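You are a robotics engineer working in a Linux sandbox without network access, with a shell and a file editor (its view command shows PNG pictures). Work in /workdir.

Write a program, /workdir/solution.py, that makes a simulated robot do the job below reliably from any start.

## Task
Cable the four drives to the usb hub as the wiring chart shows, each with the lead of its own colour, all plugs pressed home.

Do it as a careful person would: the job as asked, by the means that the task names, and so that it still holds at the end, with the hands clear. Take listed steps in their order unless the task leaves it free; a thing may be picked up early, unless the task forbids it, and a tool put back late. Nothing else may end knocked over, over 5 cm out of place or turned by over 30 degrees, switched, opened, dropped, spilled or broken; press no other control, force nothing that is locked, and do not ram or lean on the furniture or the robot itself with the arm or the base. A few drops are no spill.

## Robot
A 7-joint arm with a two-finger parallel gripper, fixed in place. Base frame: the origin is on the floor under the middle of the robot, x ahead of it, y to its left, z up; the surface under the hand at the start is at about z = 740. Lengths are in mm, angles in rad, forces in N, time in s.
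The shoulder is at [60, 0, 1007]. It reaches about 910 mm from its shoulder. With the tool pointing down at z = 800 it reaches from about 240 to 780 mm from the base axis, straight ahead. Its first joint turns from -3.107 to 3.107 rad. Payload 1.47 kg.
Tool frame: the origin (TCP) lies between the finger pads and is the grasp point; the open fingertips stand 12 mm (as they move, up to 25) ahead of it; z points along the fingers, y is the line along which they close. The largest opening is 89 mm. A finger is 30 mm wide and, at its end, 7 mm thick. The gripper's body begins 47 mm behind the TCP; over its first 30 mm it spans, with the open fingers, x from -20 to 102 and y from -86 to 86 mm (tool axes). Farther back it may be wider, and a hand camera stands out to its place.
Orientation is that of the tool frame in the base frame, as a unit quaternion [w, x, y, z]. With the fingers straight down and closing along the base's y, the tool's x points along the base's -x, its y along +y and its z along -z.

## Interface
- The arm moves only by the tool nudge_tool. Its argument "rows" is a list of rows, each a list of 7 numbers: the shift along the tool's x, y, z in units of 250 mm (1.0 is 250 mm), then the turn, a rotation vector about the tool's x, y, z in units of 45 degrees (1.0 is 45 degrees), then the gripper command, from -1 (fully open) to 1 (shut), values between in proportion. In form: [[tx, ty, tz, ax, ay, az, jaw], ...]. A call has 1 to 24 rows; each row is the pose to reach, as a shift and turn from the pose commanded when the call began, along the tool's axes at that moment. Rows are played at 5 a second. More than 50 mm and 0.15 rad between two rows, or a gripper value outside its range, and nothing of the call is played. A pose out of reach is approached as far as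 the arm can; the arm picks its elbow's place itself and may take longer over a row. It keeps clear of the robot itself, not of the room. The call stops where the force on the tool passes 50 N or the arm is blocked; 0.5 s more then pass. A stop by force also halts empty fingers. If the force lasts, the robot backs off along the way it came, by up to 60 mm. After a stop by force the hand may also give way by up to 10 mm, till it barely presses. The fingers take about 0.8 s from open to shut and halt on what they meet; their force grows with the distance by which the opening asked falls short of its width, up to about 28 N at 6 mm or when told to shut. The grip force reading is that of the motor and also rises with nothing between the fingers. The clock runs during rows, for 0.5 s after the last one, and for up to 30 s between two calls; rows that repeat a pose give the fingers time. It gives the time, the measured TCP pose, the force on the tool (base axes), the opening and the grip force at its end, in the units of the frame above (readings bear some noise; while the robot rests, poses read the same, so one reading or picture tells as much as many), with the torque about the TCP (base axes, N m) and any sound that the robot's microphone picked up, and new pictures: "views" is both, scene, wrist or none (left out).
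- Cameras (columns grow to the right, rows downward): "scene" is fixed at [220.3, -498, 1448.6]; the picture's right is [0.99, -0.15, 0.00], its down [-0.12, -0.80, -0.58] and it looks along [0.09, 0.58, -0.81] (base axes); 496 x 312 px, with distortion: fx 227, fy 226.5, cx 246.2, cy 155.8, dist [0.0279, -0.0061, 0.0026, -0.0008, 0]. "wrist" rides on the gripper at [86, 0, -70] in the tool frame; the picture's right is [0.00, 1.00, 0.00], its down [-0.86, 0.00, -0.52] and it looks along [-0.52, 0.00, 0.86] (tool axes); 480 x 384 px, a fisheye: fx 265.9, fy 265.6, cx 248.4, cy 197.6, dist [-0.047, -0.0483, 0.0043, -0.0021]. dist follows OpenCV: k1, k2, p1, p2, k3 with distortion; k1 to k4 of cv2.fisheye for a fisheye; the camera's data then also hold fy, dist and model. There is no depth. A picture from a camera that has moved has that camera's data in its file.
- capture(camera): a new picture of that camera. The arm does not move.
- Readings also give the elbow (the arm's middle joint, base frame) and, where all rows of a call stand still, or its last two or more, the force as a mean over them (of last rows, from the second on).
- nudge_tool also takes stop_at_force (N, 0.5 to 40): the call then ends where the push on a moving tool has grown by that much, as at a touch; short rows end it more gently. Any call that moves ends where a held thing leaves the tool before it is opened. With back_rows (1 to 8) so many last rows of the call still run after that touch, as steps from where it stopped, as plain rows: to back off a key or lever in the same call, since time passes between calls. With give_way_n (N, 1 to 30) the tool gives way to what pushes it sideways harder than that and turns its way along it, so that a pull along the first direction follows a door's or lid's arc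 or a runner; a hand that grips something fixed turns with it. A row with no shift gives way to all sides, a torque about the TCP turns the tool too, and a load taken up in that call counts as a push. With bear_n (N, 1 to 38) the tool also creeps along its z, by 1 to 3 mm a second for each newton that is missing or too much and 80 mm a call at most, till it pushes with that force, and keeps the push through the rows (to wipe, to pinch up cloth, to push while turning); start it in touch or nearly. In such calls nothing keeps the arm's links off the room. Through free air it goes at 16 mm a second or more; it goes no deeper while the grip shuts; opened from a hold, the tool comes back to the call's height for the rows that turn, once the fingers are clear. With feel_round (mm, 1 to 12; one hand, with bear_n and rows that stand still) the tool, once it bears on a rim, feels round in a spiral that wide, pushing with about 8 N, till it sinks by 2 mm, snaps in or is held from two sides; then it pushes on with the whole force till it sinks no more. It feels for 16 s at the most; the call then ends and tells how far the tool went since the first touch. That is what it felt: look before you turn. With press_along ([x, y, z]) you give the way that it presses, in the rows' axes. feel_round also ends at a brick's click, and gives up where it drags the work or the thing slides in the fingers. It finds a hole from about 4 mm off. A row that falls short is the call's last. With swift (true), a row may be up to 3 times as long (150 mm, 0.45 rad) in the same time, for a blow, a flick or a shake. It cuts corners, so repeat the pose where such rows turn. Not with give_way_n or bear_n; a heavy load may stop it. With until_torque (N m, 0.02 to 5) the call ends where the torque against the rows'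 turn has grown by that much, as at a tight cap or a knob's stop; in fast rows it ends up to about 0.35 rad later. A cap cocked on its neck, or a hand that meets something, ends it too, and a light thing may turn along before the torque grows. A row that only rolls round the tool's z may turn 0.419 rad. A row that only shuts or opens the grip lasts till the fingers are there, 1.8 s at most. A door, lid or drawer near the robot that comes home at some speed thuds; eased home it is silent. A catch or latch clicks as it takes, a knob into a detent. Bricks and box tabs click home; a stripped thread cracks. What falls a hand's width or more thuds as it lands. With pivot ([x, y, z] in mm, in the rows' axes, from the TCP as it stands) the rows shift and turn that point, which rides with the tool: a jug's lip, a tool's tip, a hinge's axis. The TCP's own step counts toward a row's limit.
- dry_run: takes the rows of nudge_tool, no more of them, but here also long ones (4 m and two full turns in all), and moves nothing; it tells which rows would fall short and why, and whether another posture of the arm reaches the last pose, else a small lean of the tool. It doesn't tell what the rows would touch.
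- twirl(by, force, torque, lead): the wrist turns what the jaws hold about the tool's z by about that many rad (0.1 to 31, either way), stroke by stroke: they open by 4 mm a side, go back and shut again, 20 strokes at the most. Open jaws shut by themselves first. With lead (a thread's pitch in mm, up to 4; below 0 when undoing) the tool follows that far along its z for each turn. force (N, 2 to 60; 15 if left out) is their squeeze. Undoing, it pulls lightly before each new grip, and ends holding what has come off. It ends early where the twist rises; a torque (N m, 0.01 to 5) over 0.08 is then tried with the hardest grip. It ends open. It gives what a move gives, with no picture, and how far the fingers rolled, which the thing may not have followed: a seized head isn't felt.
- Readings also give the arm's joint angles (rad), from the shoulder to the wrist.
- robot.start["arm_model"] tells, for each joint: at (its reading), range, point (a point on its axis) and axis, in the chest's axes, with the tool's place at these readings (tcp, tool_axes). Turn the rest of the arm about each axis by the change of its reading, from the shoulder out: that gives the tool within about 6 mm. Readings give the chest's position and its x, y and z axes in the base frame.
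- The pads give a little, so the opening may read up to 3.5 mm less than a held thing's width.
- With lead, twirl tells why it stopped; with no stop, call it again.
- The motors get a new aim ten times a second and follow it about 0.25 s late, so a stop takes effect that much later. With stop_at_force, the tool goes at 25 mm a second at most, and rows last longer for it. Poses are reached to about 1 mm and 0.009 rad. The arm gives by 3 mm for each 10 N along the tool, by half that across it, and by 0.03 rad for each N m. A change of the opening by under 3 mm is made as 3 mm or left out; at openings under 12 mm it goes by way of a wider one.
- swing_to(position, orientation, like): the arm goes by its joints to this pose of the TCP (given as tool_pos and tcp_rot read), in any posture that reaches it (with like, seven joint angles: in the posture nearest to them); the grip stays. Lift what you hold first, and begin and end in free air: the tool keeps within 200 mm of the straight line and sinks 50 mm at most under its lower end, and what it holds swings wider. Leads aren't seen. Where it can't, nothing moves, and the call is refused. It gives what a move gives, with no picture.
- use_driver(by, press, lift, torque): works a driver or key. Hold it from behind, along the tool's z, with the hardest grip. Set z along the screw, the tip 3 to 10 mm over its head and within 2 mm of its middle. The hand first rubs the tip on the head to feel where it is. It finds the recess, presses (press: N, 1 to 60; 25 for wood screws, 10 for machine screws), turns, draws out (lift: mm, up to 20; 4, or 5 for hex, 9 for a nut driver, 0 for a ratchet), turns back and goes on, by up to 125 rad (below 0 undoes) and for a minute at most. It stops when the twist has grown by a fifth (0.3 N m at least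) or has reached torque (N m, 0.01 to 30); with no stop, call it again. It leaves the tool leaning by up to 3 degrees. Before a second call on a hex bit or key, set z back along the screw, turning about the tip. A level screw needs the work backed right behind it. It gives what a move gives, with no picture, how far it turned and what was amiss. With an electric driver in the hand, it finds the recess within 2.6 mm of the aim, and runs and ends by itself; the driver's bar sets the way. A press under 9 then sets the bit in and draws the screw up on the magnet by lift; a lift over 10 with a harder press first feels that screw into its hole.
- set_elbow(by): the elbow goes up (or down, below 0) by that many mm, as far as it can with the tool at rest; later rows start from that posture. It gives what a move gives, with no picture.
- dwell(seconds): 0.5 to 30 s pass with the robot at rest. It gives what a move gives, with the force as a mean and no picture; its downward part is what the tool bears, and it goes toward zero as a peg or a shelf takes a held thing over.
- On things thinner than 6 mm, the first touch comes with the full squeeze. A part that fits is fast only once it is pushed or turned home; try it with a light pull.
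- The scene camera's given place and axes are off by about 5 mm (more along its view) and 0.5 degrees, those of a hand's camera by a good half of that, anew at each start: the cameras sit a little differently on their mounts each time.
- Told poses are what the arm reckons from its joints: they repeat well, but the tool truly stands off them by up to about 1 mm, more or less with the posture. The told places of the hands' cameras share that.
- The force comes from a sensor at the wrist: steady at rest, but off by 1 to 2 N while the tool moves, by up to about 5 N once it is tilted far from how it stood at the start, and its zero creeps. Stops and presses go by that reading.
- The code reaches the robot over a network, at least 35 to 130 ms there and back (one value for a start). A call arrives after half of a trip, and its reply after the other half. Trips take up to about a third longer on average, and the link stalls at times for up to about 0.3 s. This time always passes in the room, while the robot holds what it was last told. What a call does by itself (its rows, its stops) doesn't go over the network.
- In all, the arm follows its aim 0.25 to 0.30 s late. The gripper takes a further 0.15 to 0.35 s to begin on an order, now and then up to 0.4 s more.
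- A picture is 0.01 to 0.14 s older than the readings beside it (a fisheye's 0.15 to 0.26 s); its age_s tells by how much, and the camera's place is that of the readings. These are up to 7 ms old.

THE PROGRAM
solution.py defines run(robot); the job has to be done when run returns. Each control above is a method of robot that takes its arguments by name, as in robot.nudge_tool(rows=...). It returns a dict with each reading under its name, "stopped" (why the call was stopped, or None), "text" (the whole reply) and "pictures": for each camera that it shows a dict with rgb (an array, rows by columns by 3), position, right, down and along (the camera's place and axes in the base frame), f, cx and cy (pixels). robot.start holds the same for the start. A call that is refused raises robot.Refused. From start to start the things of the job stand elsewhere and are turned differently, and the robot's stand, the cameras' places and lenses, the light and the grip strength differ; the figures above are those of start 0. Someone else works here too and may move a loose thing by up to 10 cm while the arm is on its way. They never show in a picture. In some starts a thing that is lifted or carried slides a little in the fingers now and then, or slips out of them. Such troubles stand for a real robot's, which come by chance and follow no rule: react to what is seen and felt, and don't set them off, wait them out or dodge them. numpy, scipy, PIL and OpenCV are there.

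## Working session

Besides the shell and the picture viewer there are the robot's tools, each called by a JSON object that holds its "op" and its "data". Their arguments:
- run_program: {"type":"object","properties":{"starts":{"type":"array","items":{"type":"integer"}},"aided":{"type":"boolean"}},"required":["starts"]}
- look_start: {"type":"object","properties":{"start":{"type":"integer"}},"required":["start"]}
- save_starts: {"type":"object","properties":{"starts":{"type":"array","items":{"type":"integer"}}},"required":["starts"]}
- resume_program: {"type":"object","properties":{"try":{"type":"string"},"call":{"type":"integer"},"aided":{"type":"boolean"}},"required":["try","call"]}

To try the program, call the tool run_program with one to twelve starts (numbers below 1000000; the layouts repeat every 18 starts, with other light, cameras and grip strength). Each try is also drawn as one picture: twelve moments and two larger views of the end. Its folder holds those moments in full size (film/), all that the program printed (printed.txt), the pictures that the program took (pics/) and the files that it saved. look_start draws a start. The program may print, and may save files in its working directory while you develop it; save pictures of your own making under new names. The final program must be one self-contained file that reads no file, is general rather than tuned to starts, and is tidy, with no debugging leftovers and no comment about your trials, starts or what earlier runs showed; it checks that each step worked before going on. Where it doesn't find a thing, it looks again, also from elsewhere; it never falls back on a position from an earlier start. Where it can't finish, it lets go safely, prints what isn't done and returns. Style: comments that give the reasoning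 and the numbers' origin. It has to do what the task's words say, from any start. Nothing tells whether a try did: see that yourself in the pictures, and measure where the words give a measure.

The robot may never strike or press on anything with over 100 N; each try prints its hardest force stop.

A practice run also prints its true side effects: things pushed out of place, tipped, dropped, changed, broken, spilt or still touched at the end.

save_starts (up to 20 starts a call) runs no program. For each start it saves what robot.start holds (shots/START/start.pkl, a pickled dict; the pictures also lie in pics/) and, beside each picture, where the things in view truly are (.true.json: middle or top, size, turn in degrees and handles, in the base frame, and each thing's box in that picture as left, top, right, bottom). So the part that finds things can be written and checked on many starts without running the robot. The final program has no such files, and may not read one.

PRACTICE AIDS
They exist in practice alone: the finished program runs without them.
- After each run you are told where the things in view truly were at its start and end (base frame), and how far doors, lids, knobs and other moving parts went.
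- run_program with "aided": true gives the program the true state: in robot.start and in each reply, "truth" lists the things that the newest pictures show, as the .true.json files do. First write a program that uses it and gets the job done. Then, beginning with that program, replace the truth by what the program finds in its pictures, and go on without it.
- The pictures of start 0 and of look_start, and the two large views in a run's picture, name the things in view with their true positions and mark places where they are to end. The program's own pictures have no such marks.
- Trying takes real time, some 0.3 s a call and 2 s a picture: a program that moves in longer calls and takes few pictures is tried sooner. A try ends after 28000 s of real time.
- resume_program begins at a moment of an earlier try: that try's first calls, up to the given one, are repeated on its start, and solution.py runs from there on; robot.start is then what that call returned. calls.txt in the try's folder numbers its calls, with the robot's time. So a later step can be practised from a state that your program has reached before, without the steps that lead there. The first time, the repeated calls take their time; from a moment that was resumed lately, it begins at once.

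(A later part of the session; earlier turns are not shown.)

```bash
cd /workdir; sed -n 1,260p src/f_job.py
```

```text
# ---------------------------------------------------------------- the job

# Outlooks round the bench: the camera's place in site axes, the tool's heading and its lean.
SURVEY = [((-220, 0, 300), 90, 30), ((-160, 190, 300), 90, 15), ((0, 150, 380), 90, 15),
          ((160, 190, 300), 90, 15), ((220, 0, 300), 90, 30), ((0, -20, 380), 90, 30)]
SWEEP_RADIUS, SWEEP_Z = 480.0, TABLE_Z + 360        # the hand's circle for a first look round the table
# Where the tip is tried, in mm along and across the row, and at how many twists. A port's mouth
# catches it from 1.5 mm off.
PECKS = ((0, 0, 9), (2.2, 0, 7), (-2.2, 0, 7), (0, -2, 5), (0, 2, 5))
PRESSES = ((22, 0), (32, 1.6), (FULL_PUSH, 3.3))    # N, and how far the tip must have sunk before
MOST_STEPS = 70                                     # about ten are needed when all goes well
MOST_PRESSES = 4                                    # tries at pushing home a plug that is already in its port


class Peck:
    """One try at a port, on whose mouth the plug's tip should stand with the hand at `aim`."""

    def __init__(self, arm, port, aim):
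        self.arm, self.port, self.aim = arm, port, aim
        self.twist = 0                              # counted in steps of TWIST
        self.depths = {}                            # for each twist, how far a light push sank the tip
        self.free = self.touched = None             # the force reading before the touch, and the hand's pose at it
        self.home = False                           # the plug snapped in and then withstood a harder push

    def seat(self, twists, count):
        """Gives whether the plug is now in the port; if not, it is lifted again."""
        arm = self.arm
        arm.snapped = False
        self.touch_down()
        folded = self.sunk(self.aim) > SHELL / 2    # a straight plug meets the rim or the port's springs sooner
        if not folded:
            self.search(twists, count)
            folded = self.sunk(self.aim) > MOST_SINK
        inside = arm.snapped
        if inside:                                  # the snap comes up to 3 mm before the end
            arm.snapped = False
            self.home = arm.push(min((arm.force - self.free)[2] + 10, FULL_PUSH), self.free, arm.pose.p)
            DBG('     after', round(self.sunk(), 1), (arm.force - self.free) @ self.port.R, arm.gap)
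        else:                                       # part way in, it withstands a light pull
            arm.ease()
            inside = arm.shift(UP * (self.sunk(self.aim) + 6), step=1.5, stop_at_force=4) and self.sunk() > 3
            if inside: DBG('     UNHEARD', round(self.sunk(), 1))
        arm.ease()
        if folded and not inside:
            arm.tugged = True                       # it may have levered its neighbours
            raise Trouble("the plug has tipped over in the fingers")
        return inside

    def touch_down(self):
        arm, aim = self.arm, self.aim
        arm.reach(Pose([*aim.p[:2], max(aim.p[2] + SKIM, arm.pose.p[2])], aim.R))
        self.free = arm.force
        arm.touch(aim.p - UP * 10 - arm.pose.p)
        DBG('    touch', (arm.pose.p - aim.p) @ self.port.R, 'free', self.free)
        self.touched = Pose([*arm.pose.p[:2], min(arm.pose.p[2], aim.p[2])], aim.R)    # any higher, it was a cable

    def sunk(self, since=None):
        return (since or self.touched).p[2] - self.arm.pose.p[2]

    def blocked(self):
        """Whether the tip stays so high that a cable must lie under it."""
        return len(self.depths) > 2 and max(self.depths.values()) < -1.2

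    def twisted(self):
        return self.touched.turned(UP * TWIST * self.twist, self.port.p)

    def press(self, force):
        straight = self.arm.push(force, self.free, np.r_[self.twisted().p[:2], self.aim.p[2]])
        DBG('    ', force, 'sink', round(self.sunk(), 1), (self.arm.force - self.free) @ self.port.R, self.arm.gap, self.arm.snapped)
        return straight

    def search(self, twists, count):
        """The plug may sit rolled in the fingers, so it is tried at up to `count` twists till the
        mouth catches it, and then at those round the twist that let it sink deepest."""
        arm, depths = self.arm, self.depths
        rim, since_caught = 0.3, set()              # a light push sinks a tip on the rim by that at most
        while self.press(12) and not arm.snapped:
            depths[self.twist] = self.sunk()
            deepest, rim = max(depths, key=depths.get), np.clip(self.sunk(), -0.8, rim)
            if self.sunk() > max(rim + 0.6, depths[deepest] - 0.5):
                for force, depth in PRESSES:
                    if arm.snapped or self.sunk() < rim + depth or not self.press(force):
                        break
            untried = [twist for twist in twists if twist % 2 == 0 and twist not in depths]
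            middle, left = 0, untried if len(depths) < count else []
            if depths[deepest] > rim + 1.1:         # caught; what was tried before may have failed only for being off
                since_caught.add(self.twist)
                middle, left = deepest, [twist for twist in twists if twist not in since_caught
                                         and abs(twist - deepest) <= (4 if twist in untried else 2)]
            if arm.snapped or not left or self.blocked():
                return
            below = -UP * (self.sunk() + 2)         # twisted under more than a light push, the tip walks off
            arm.move(self.twisted().shifted(below), step=8)
            self.twist = min(left, key=lambda twist: (abs(twist - middle) + 1.5 * (twist % 2), abs(twist), abs(twist - self.twist)))
            DBG('    twist', round(self.twist * TWIST, 2))
            arm.move(self.twisted().shifted(below))


class Job:
    def __init__(self, robot):
        self.robot, self.arm, self.kinematics = robot, Arm(robot), Kinematics(robot.start)
        self.mount = np.zeros(6)
        self.bench = self.planner = None
        self.brushed = np.zeros(3)                  # where the hand last was close to a raised cable
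        self.doubted = set()                        # the seats whose plugs may stand short of home
        self.tried = [collections.Counter() for _ in COLOURS]       # so that what has not helped is not chosen again and again

    # -- moving and looking

    def here(self):
        return Stand(self.arm.pose, self.arm.joints)

    def most_pull(self, lead):
        """How hard the hand may pull with the lead of that colour in it. A lead that is in the hub
        drags it along from 5 N on; more than that is only risked once gentler tries have failed."""
        return min(4 + 0.5 * self.tried[lead]["any"], MOST_PULL) if (lead, "hub") in self.bench.seated else MOST_PULL

    def swing(self, stand, lead=None):
        """Go straight to a stand. With a lead in the hand, or where one may have caught on it, go
        slowly and by feel: nothing must be dragged, and a hanging plug must not be set swinging."""
        arm, planner, most_pull = self.arm, self.planner, self.most_pull(lead)

        def wary(goal):
            return lead is not None or np.linalg.norm(arm.pose.p - self.brushed) < 120 or planner.brushes(self.here(), goal, arm.gap)

        for station in self.kinematics.stations(self.here(), stand, 0.8 if wary(stand) else np.inf):
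            before, pull = arm.pose, arm.pull
            if planner.brushes(self.here(), station, arm.gap):
                self.brushed = before.p
            stopped = arm.creep_to(station, most_pull) if wary(station) else arm.swing_to(station)
            if stopped or arm.pull > max(most_pull, pull + 1):
                DBG('  PULL', arm.force, stopped, self.bench.site.local(arm.pose.p))
                arm.move(before, stop_at_force=10)
                raise Trouble(f"a move ended early ({stopped or 'something held the hand back'})")
            if np.linalg.norm(arm.pose.p - station.pose.p) > 25:
                raise Trouble("a pose was not reached")

    def travel(self, stand, lead=None, **carrying):
        for halt in self.planner.route(self.here(), stand, self.arm.gap, **carrying):
            self.swing(halt, lead)

    def picture(self):
        view = View(self.robot.capture(camera="wrist")["pictures"]["wrist"], self.mount)
        if self.bench and self.bench.chart:
            self.bench.shade(view, self.arm.pose, self.arm.gap)
        return view

    def look(self, place, heading, lean):
        """A picture from about `place` (site axes), with the tool's heading and lean in degrees."""
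        site = self.bench.site
        ahead = heading_of(site.x) + np.radians(heading)
        eye, wanted = site.at(place), leaning(ahead, lean)
        sight = leaning(ahead, lean - 25)[:, 2]     # about the picture's middle; it keeps pointing at the same spot
        changes = list(itertools.product((0, -50, 50), (0, -50, -100, 50, 100), (0, 50), (0, -35, 35)))
        poses = []
        for *shift, turned in changes:
            R = turn(np.cross(site.R @ shift, sight) / place[2]) @ turn(sight * np.radians(turned)) @ wanted
            poses.append(Pose(eye + site.R @ shift - R @ CAMERA_AT, R))
        return self.look_from(self.planner.pick(poses, FULL_GAP, 0.01 * np.abs(changes).sum(axis=1)))

    def look_from(self, stand):
        self.travel(stand)
        if self.arm.gap < FULL_GAP - 5:
            self.arm.grip(FULL_GAP)                 # open fingers hide least
        self.arm.tare()
        return self.picture()

    def look_round(self, outlooks):
        """Pictures from those of the outlooks that can be reached."""
        views = []
        for outlook in outlooks:
            try:
                views.append(self.look(*outlook))
            except Trouble as trouble:
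                DBG('TROUBLE look', outlook, trouble)
                print(f"A view was left out: {trouble}.")
        if len(views) <= len(outlooks) / 2:
            raise Trouble("too few of the places to look from were reached")
        return views

    # -- getting to know the bench

    def set_rows(self, rows):
        self.bench = Bench(rows)
        self.planner = Planner(self.kinematics, self.bench)

    def sweep(self):
        """Pictures of the whole table with the hand camera. Nothing is known of the room yet, so the hand
        stays about as high and as close to the robot as it is at the start."""
        poses = [Pose(SWEEP_RADIUS * level(bearing) + UP * SWEEP_Z, leaning(bearing, 40)) for bearing in (0.8, 0, -0.8)]
        for pose, posture in zip(poses, self.kinematics.postures(poses)[0]):
            for station in self.kinematics.stations(self.here(), Stand(pose, posture), np.inf):
                if self.arm.swing_to(station):
                    raise Trouble("the hand met something")
            yield self.picture()

    def find_bench(self, aside, by_hand):
        """Find the hub and the drives, calibrate the hand camera on their ports, and read the chart. For
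        another try, `aside` shifts the first looks, and `by_hand` does without the scene camera."""
        views = self.sweep() if by_hand else [View(self.robot.capture(camera="scene")["pictures"]["scene"])]
        tops = Pose.flat([200, 0, TABLE_Z + DRIVE_SIZE[2]], 0)      # 650 mm round this is all that the arm reaches
        score, bank = max((find_bank(view, tops, 650, range(-180, 0, 15)) for view in views), key=lambda found: found[0])
        if score < 0.3:
            raise Trouble("the drives were not seen")
        self.set_rows({"hub": Pose(bank.at([0, -110, HUB_SIZE[2] - DRIVE_SIZE[2]]), bank.R), "bank": bank})
        overview = self.look((aside, 70, 340), 90, 20)
        _, bank = find_bank(overview, bank, 100, range(-20, 21, 4))
        _, hub = find_hub(overview, self.bench.rows["hub"], 120, range(-24, 25, 3))
        bank_score, bank = find_marks(overview, bank, PORTS, 20, range(-12, 13))
        hub_score, hub = find_marks(overview, hub, PORTS, 5, range(-3, 4))
        DBG('scores', np.round([score, bank_score, hub_score], 2).tolist())
        if min(bank_score, hub_score) < 0.35:
            raise Trouble("the ports were not seen")
        self.set_rows({"hub": hub, "bank": bank})
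        chart_views = self.look_round([((x + aside, 130, 400), 90, 55) for x in (90, 0, -90)])
        # The mount shows in views from opposite headings, from near and far, and at the picture's rim.
        views = [overview] + self.look_round([((0, 50, 270), 180, 25), ((-150, 50, 210), 180, -20),
                                              ((150, 50, 210), 0, -20), ((0, 50, 270), 0, 25)])
        rise = self.feel_hub_top() - hub.p[2]
        views.append(self.picture())
        round_views = self.look_round(SURVEY)
        self.mount, rows, miss = calibrate(views + round_views, {name: row.shifted(UP * rise) for name, row in self.bench.rows.items()})
        DBG('calibrated', self.mount, round(miss, 2), 'rise', round(rise, 1))
        if miss > 1:
            raise Trouble("the views of the ports do not agree")
        for view in chart_views:
            view.remount(self.mount)
        self.set_rows(rows)
        self.bench.note_prints(round_views)
        self.bench.read_drives(overview)
        self.bench.chart, self.bench.port_of["hub"] = read_chart(chart_views, rows["bank"])

    def feel_hub_top(self):
        """Its height by a light touch, which is surer than the pictures' depth."""
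        hub = self.bench.rows["hub"]
        self.arm.grip(PLUG_WIDTH)
        poses = [Pose(hub.at([0, -15, FINGER_TIP + 12]), leaning(heading_of(hub.x) + turned, 0)) for turned in (1.0, 1.5, 2.0)]
        self.travel(self.planner.pick(poses, PLUG_WIDTH, [0, 0, 0]))
        if not self.arm.touch(-UP * 24):
            raise Trouble("the hub's top was not felt")
        top = self.arm.pose.p[2] - FINGER_TIP
        self.arm.shift(UP * 20)
        self.arm.grip(FULL_GAP)
        return top

    def survey(self, elsewhere):
        """Look at the whole bench from all round and note where everything is now. If the free
        end of a lead that has been begun is not seen, look again from other places."""
        bench = self.bench
        first = int(np.argmin([np.linalg.norm(bench.site.at(place) - self.arm.pose.p) for place, _, _ in SURVEY]))
        views = self.look_round([(place + elsewhere * self.planner.dice.uniform(-50, 50, 3) * [1, 1, 0], *angles)
                                 for place, *angles in SURVEY[first:] + SURVEY[:first]])
        bench.update(views, self.arm.pops)
        self.doubted = {seat for seat in bench.seated if seat in self.doubted or self.arm.tugged}
        self.arm.pops, self.arm.tugged = 0, False
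        DBG_SURVEY(self, views)
        if not elsewhere and any(len(bench.open_ports(c)) == 1 and not bench.plugs[c] for c in range(4)):
            self.survey(True)
            return
        for colour in range(4):
```

```bash
cd /workdir; sed -n 260,600p src/f_job.py
```

```text
        for colour in range(4):
            if len(bench.open_ports(colour)) == 1 and bench.plugs[colour]:
                bench.plugs[colour] = [self.inspect(bench.plugs[colour][0], colour, views)]

    def inspect(self, plug, colour, views):
        """The pose of a plug that its arched cable may have tilted and rolled. Only low views from its
        sides show that well; they are taken through the open fingers, 50 degrees off the tool's axis."""
        middle, near = plug.at(PLUG_MIDDLE), []
        changes = list(itertools.product((0, -0.4, 0.4, -0.8, 0.8), (0, -10, -20), (0, -10, 8), (0, 40, 80)))
        for side in (1, -1):
            poses = []
            for turned, steeper, wider, farther in changes:
                heading = heading_of(plug.x) + side * np.pi / 2 + turned
                R = leaning(heading, wider - steeper - 15)
                poses.append(Pose(middle - leaning(heading, -65 - steeper)[:, 2] * (200 + farther) - R @ CAMERA_AT, R))
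            try:
                near.append(self.look_from(self.planner.pick(poses, FULL_GAP, np.abs(changes) @ [1, 0.06, 0.01, 0.01], 3)))
            except Trouble as trouble:
                DBG('TROUBLE inspect', trouble)
                print(f"A view was left out: {trouble}.")
        if not near:
            return plug
        fit = PlugFit(near + views, colour, middle)
        match = self.bench.right_way_round(near + views, colour, plug, functools.partial(self.bench.pin_down, fit))
        DBG('  inspected', len(near), round(match.overlap, 2), DBG_PLUG(match.plug, colour, 8), 'FLIPPED' * bool(match.plug.x @ plug.x < 0))
        return match.plug if match.overlap > 0.55 else plug

    # -- handling a plug

    def take(self, plug, colour, hold, stand):
        """Grip a plug about in the given hold. Gives its pose in the hand."""
        def tool():
            return self.planner.off_ground(plug @ hold.tool, hold.opening, plug)

        self.arm.grip(hold.opening)
        self.travel(self.planner.beside(stand, stand_off(stand.pose)))
        plug = self.sight_plug(plug, colour, True) if self.bench.resting(plug) else self.sight_twice(plug, colour)
        before = plug
        for distance in (28, 10):                   # nearer pictures tell more
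            self.approach(stand_off(tool(), distance))
            plug = self.sight_plug(plug, colour)
        if plug.x[2] < -0.5 or plug.x[2] < -0.1 and np.linalg.norm(plug.p - before.p) > 3:
            plug = self.sight_twice(plug, colour)   # the hand may have pushed the cable, which tilts the plug
        goal = tool()
        self.approach(goal.shifted(UP * 1.5))
        if self.planner.headroom(goal, hold.opening, plug) < 2:
            # Touching the table tells just how deep the plug will sit in the fingers.
            self.arm.touch(goal.p - UP * 6 - self.arm.aim.p)
            DBG('  touched', self.arm.pose.p - goal.p)
            rise = UP * np.clip(self.planner.headroom(self.arm.pose, hold.opening, plug), -2, 2)
            goal, plug = goal.shifted(rise), plug.shifted(rise)
        self.arm.reach(goal)
        seen = self.sight_plug(plug, colour)
        pinch = PLUG_TAIL + [NECK / 2, 0, 0] if hold.by_neck else PLUG_MIDDLE
        moved = seen.at(pinch) - plug.at(pinch)
        self.arm.reach(goal.shifted(moved))
        self.arm.grip(0)
        held = self.arm.pose.inverse() @ plug.shifted(moved)
        DBG('  gripped', self.arm.gap, DBG_HELD(self.arm.pose @ held, colour))
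        self.check_grip(hold)
        self.bench.cables[colour] = np.zeros((0, 3))
        return Pose(held.p * [1, 0, 1], hold.plug.R)        # the pads centre and square it

    def approach(self, goal):
        if self.arm.move(goal, step=5, stop_at_force=6) and np.linalg.norm(self.arm.pose.p - goal.p) > 2.5:
            raise Trouble("the hand met something")

    def sight_plug(self, plug, colour, needed=False):
        """Where the plug is now. One picture shows no depth, so its height and tilt are kept. Near
        the fingers it may be hidden; unless a sight is `needed`, it is then taken to have stayed."""
        fit = PlugFit([self.picture()], colour, plug.at(PLUG_MIDDLE))
        if not needed and not fit.shows(plug):
            DBG('  hidden')
            return plug
        return self.confirmed(fit.refine(fit.nearest(plug), np.eye(3)[:2], UP), colour)

    def sight_twice(self, plug, colour):
        """The plug's place and tilt, from rolling the hand to either side."""
        middle, views = self.arm.aim, []
        for angle in (0.35, -0.35):
            self.approach(middle @ Pose(np.zeros(3), turn(UP * angle)))
            views.append(self.picture())
        self.approach(middle)
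        fit, ground = PlugFit(views, colour, plug.at(PLUG_MIDDLE)), self.bench.ground(plug.p) if self.bench.resting(plug) else None
        starts = [fit.nearest(plug.turned(angle * level(heading_of(plug.x) + np.pi / 2), plug.p)) for angle in (0, -0.35)]
        return self.confirmed(max(fit.refine(start, np.eye(3), [start.y, start.z], ground) for start in starts), colour)

    @staticmethod
    def confirmed(match, colour):
        DBG('  close', round(match.overlap, 2), DBG_PLUG(match.plug, colour))
        if match.overlap < 0.42:                    # a bare cable scores under 0.3, a plug seen end-on about 0.5
            raise Trouble(f"the {COLOURS[colour]} plug was not where it had been seen")
        return match.plug

    def check_grip(self, hold):
        if abs(self.arm.gap - hold.width) > GRIP_PLAY:
            raise Trouble(f"the fingers are {self.arm.gap:.0f} mm apart, not {hold.width:.0f} mm as on a plug")

    def carry(self, step, halts, goal, least_gap):
        """Lift the held plug and take it by the halts to the stand `goal`."""
        arm = self.arm
        tied, anchor = bool(self.bench.fixed_end(step.colour)), self.anchor(step.plug, step.colour)
        stopped = arm.shift(unit(2 * UP - arm.pose.z) * 30, step=4, stop_at_force=6)
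        if stopped:
            raise Trouble(f"the {COLOURS[step.colour]} lead was not lifted ({stopped})")
        for stand in [*halts, goal]:
            if step.away is not None:               # the lead hangs, and at last lies where it was let down
                at_port = np.linalg.norm(stand.pose.p - step.goal.pose.p) < 50
                anchor = bend_of(self.planner.landed(step.colour, step.name, step.away)) if at_port else None
            self.travel(stand, step.colour, hold=step.hold, anchor=anchor, pull_cost=1.0 if tied else 0.1)
            if arm.gap < least_gap:
                raise Trouble(f"the {COLOURS[step.colour]} plug slipped: the fingers are {arm.gap:.0f} mm apart")
            DBG_CARRY(self, step)

    def lay_down(self, step, halts, stand):
        self.carry(step, halts, self.planner.beside(stand, stand.pose.shifted(UP * 25)), CABLE_RADIUS)
        self.arm.touch(-UP * 27, step=3)
        self.arm.shift(UP * 1.5)

    def put_back(self, step, halts):
        """Take a lead back the way it came. Failing that, lower it where it is rather than drop it."""
        arm = self.arm
        passed = np.argmin([np.linalg.norm(stand.pose.p - arm.pose.p) for stand in [step.grasp, *halts, step.goal]])
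        try:
            self.lay_down(step, halts[:passed][::-1], step.grasp)
        except Trouble as trouble:
            DBG('TROUBLE put back', trouble)
            print(f"The lead was not put back: {trouble}.")
            if arm.gap > CABLE_RADIUS:
                arm.shift(-UP * max(arm.pose.p[2] - self.bench.ground(arm.pose.p) - 80, 1), stop_at_force=4)

    def fetch(self, colour):
        """Draw a lead out to the side by its cable, for a plug that is hidden or cannot be taken."""
        pinch, top, end = self.planner.fetching(colour)
        self.arm.grip(CABLE_GAP)
        self.travel(self.planner.beside(pinch, stand_off(pinch.pose)))
        self.approach(pinch.pose.shifted(UP * 4))
        self.arm.touch(pinch.pose.p - self.arm.aim.p)
        self.arm.grip(0)
        if self.arm.gap < CABLE_RADIUS:
            raise Trouble(f"the {COLOURS[colour]} cable was missed")
        self.swing(top, colour)
        self.swing(end, colour)

    def insert(self, step, halts, held):
        """Set the held plug into its port and press it in."""
        arm, port = self.arm, self.bench.port(step.colour, step.name)
        tool = step.goal.pose @ step.hold.plug @ held.inverse()
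        entry, *spares = self.planner.entries(step.colour, tool, port)
        self.carry(step, halts, self.planner.beside(step.goal, tool.shifted(entry)), step.hold.width - GRIP_PLAY)
        self.approach(tool.shifted([*entry[:2], SKIM]))
        twists = self.planner.twists(tool.shifted(-UP * SHELL), port)
        pecks = list(PECKS[:None if step.hold.by_neck else 3])      # each try tilts a plug that is held by its body
        while pecks:
            along, across, count = pecks[0]
            # A tip that is off along the row is so in part because the plug is tilted in the fingers.
            peck = Peck(arm, port, tool.turned(-port.y * along / 80, port.p).shifted(port.R @ [along, across, 0]))
            DBG('  peck', along, across, count, round(min(twists) * TWIST, 2), round(max(twists) * TWIST, 2))
            arm.move(peck.aim.shifted(UP * SKIM), step=4, stop_at_force=5)
            self.check_grip(step.hold)
            if peck.seat(twists, count):
                self.bench.seated.add((step.colour, step.name))
                if not (peck.home and step.hold.by_neck):           # fingers on the body may have slid down onto the housing
                    self.doubted.add((step.colour, step.name))
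                return
            DBG_SHOT()
            if peck.blocked() and spares:           # let the cable spring up, and come down elsewhere
                entry = spares.pop(0)
                DBG('  BLOCKED', entry @ port.R)
                for shift in (UP * entry[2], entry, [*entry[:2], SKIM]):
                    self.approach(tool.shifted(shift))
            else:
                pecks.pop(0)
        raise Trouble(f"the {COLOURS[step.colour]} plug did not go in")

    def press_home(self, colour, name):
        """Take a plug that is in its port by the neck, and push it down with the full force. Only
        friction holds it there, so it can stick short or be drawn up a little; that makes no sound
        and hardly shows in a picture."""
        arm, tried = self.arm, self.tried[colour]
        tried["press", name] += 1
        hold, stand = self.planner.pressing(colour, name, tried)
        tried[hold] += 1
        DBG('DO', COLOURS[colour], 'Press' + name, hold, name, round(stand.cost, 1))
        arm.grip(hold.opening)
        self.travel(self.planner.beside(stand, stand_off(stand.pose)))
        for rise in (1, 4, 7):                      # a plug that stands high is at first caught by its body
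            arm.grip(hold.opening)
            self.approach(stand.pose.shifted(UP * rise))
            arm.reach(stand.pose.shifted(UP * rise))
            free = arm.force
            arm.grip(0)
            DBG('    press grip', rise, arm.gap, free, arm.force)
            if arm.gap < hold.opening - GRASP_PLAY - GRIP_PLAY:
                break
        if arm.gap < CABLE_RADIUS:
            self.bench.strays += 1
            raise Trouble(f"the {COLOURS[colour]} plug was not found in its port")
        # Once, the fingers may shift as they slide off a cable that they have caught too.
        straight = any(arm.push(FULL_PUSH, free, arm.pose.p) for _ in range(2))
        rise = arm.pose.p[2] - stand.pose.p[2]
        DBG('    pressed', straight, round(rise, 1), arm.force - free, arm.gap)
        arm.ease()
        if not straight or not -4 < rise < 2:       # else the fingers are not on the shoulders of a plug that is home
            raise Trouble(f"the {COLOURS[colour]} plug was not felt to be home")
        self.doubted.remove((colour, name))

    def let_go(self):
        """Open a little, back out the way the hand points, and rise over the cables. Where one of
        them holds the hand down, give it slack and slide out from under it."""
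        arm = self.arm
        if arm.gap < PLUG_WIDTH + 4:
            arm.grip(PLUG_WIDTH + 6)
        height = self.bench.table + CABLE_TOP + FINGER_TIP
        if arm.pose.p[2] > height - 30:
            return
        arm.shift(-arm.pose.z * 70, step=5, stop_at_force=6)
        low, ahead = arm.pose, unit(np.cross(arm.pose.y, UP))
        for aside in (0 * UP, ahead, -ahead, low.y, -low.y):
            arm.move(low.shifted(60 * aside), step=5, stop_at_force=6)
            if not arm.shift(UP * max(height - arm.pose.p[2], 1), step=8, stop_at_force=6):
                return
            DBG('  withdrawn: held down', arm.force, self.bench.site.local(arm.pose.p))
            arm.shift(UP * (low.p[2] - arm.pose.p[2]), step=8, stop_at_force=10)

    # -- choosing what to do

    def anchor(self, plug, colour):
        """Where the lead's other end is."""
        others = [other for other in [self.bench.fixed_end(colour), *self.bench.plugs[colour]] if other and other is not plug]
        return bend_of(others[0]) if others else bend_of(plug) - plug.x * CABLE_REACH

    def step_for(self, colour, bound):
        """The best next step for a lead. Laying a plug down elsewhere first is slow to plan, so that
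        is only looked into where it might cost less than `bound` and the other steps."""
        bench, planner, tried = self.bench, self.planner, self.tried[colour]
        begun = bool(bench.fixed_end(colour))
        bias = -18 * begun + 1.5 * tried["any"]     # finish a lead before the next one lands on it
        best = Step(bias + (14 if begun else 25) + 3 * tried["fetch"], colour)
        seatings = planner.next_seatings(colour) if bench.plugs[colour] else []
        plugs = [(plug, planner.grasps(plug, colour)) for plug in bench.plugs[colour][:2 - begun]]
        for _, grasps in plugs:
            for hold, grasp in grasps.items():
                grasp.cost += 1.5 * tried[hold]
        for staged, (plug, grasps) in itertools.product((False, True), plugs):
            extra = bias + staged * (3 + 3 * begun + 2 * tried["stage"])
            if grasps and extra + cheapest(grasps.values()).cost + 2 * staged < min(bound, best.cost):
                anchor = self.anchor(plug, colour)
                step = planner.staging(colour, plug, seatings, grasps, anchor) if staged else planner.insertion(seatings, grasps, anchor)
                DBG2('  option', COLOURS[colour], staged, bench.site.local(plug.p).round(), step and (round(step.cost + extra, 1), step.hold, step.name))
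                if step and step.cost + extra < best.cost:
                    best = dataclasses.replace(step, cost=step.cost + extra, plug=plug)
        return best

    def choose(self):
        best = None
        for colour in sorted(range(4), key=lambda c: len(self.bench.open_ports(c))):
            if self.bench.open_ports(colour) and (not best or best.cost > 0):
                best = cheapest([best, self.step_for(colour, best.cost if best else np.inf)])
        return best

    def advance(self):
        step = self.choose()
        colour, tried = step.colour, self.tried[step.colour]
        tried.update(["any", step.hold, step.name or ("stage" if step.plug else "fetch")])
        if not step.plug:
            DBG('DO', COLOURS[colour], 'Fetch - fetch way 0')
            self.fetch(colour)
            return
        DBG('DO', COLOURS[colour], step.name or 'Stage', step.hold, 'direct', round(step.cost, 1), 'way', round((step.goal.pose @ step.hold.plug).z @ self.bench.site.x))
        halts = self.planner.halts(step)
        held = self.take(step.plug, colour, step.hold, step.grasp)
        try:
            if step.name:
                self.insert(step, halts, held)
                tried.clear()
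            else:
                self.planner.laid.append((colour, (step.goal.pose @ step.hold.plug).p))
                self.lay_down(step, halts, step.goal)
                tried["any"] -= 1
        except Trouble:
            if self.arm.gap > CABLE_RADIUS:         # the lead is still in the fingers
                self.put_back(step, halts)
            raise

    def get_ready(self):
        for aside, by_hand in ((0, False), (-60, True), (60, False), (0, True)):
            try:
                return self.find_bench(aside, by_hand)
            except Trouble as trouble:
                DBG('TROUBLE', trouble)
                print(f"Looking again: {trouble}.")
                if self.bench:
                    self.let_go()
                self.bench = None
        return None

    def work(self):
        self.get_ready()
        if not self.bench:
            print("Not done: the hub, the drives and the chart were not found, so nothing was plugged in.")
            return
        worked = True
        for steps_left in range(MOST_STEPS, -1, -1):
            try:
                self.survey(elsewhere=not worked)
                doubted = [(colour, name) for colour, name in self.doubted if self.tried[colour]["press", name] < MOST_PRESSES]
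                DBG_HEIGHTS()
                if not steps_left or len(self.bench.seated) == 8 and not doubted:
                    break
                if doubted:
                    self.press_home(*min(doubted))
                else:
                    self.advance()
                worked = True
            except Trouble as trouble:
                DBG('TROUBLE', trouble, trouble.__context__ or '')
                DBG_SHOT()
                print(f"Trying again: {trouble}.")
                worked = False
            self.let_go()
        self.let_go()
        missing = [f"{COLOURS[colour]} lead to the {name}" for colour in range(4) for name in self.bench.open_ports(colour)]
        missing += [f"last push on the {COLOURS[colour]} plug in the {name}" for colour, name in sorted(self.doubted)]
        print(f"Not done: {', '.join(missing)}." if missing else "All eight plugs are home.")


def run(robot):
    Job(robot).work()
```

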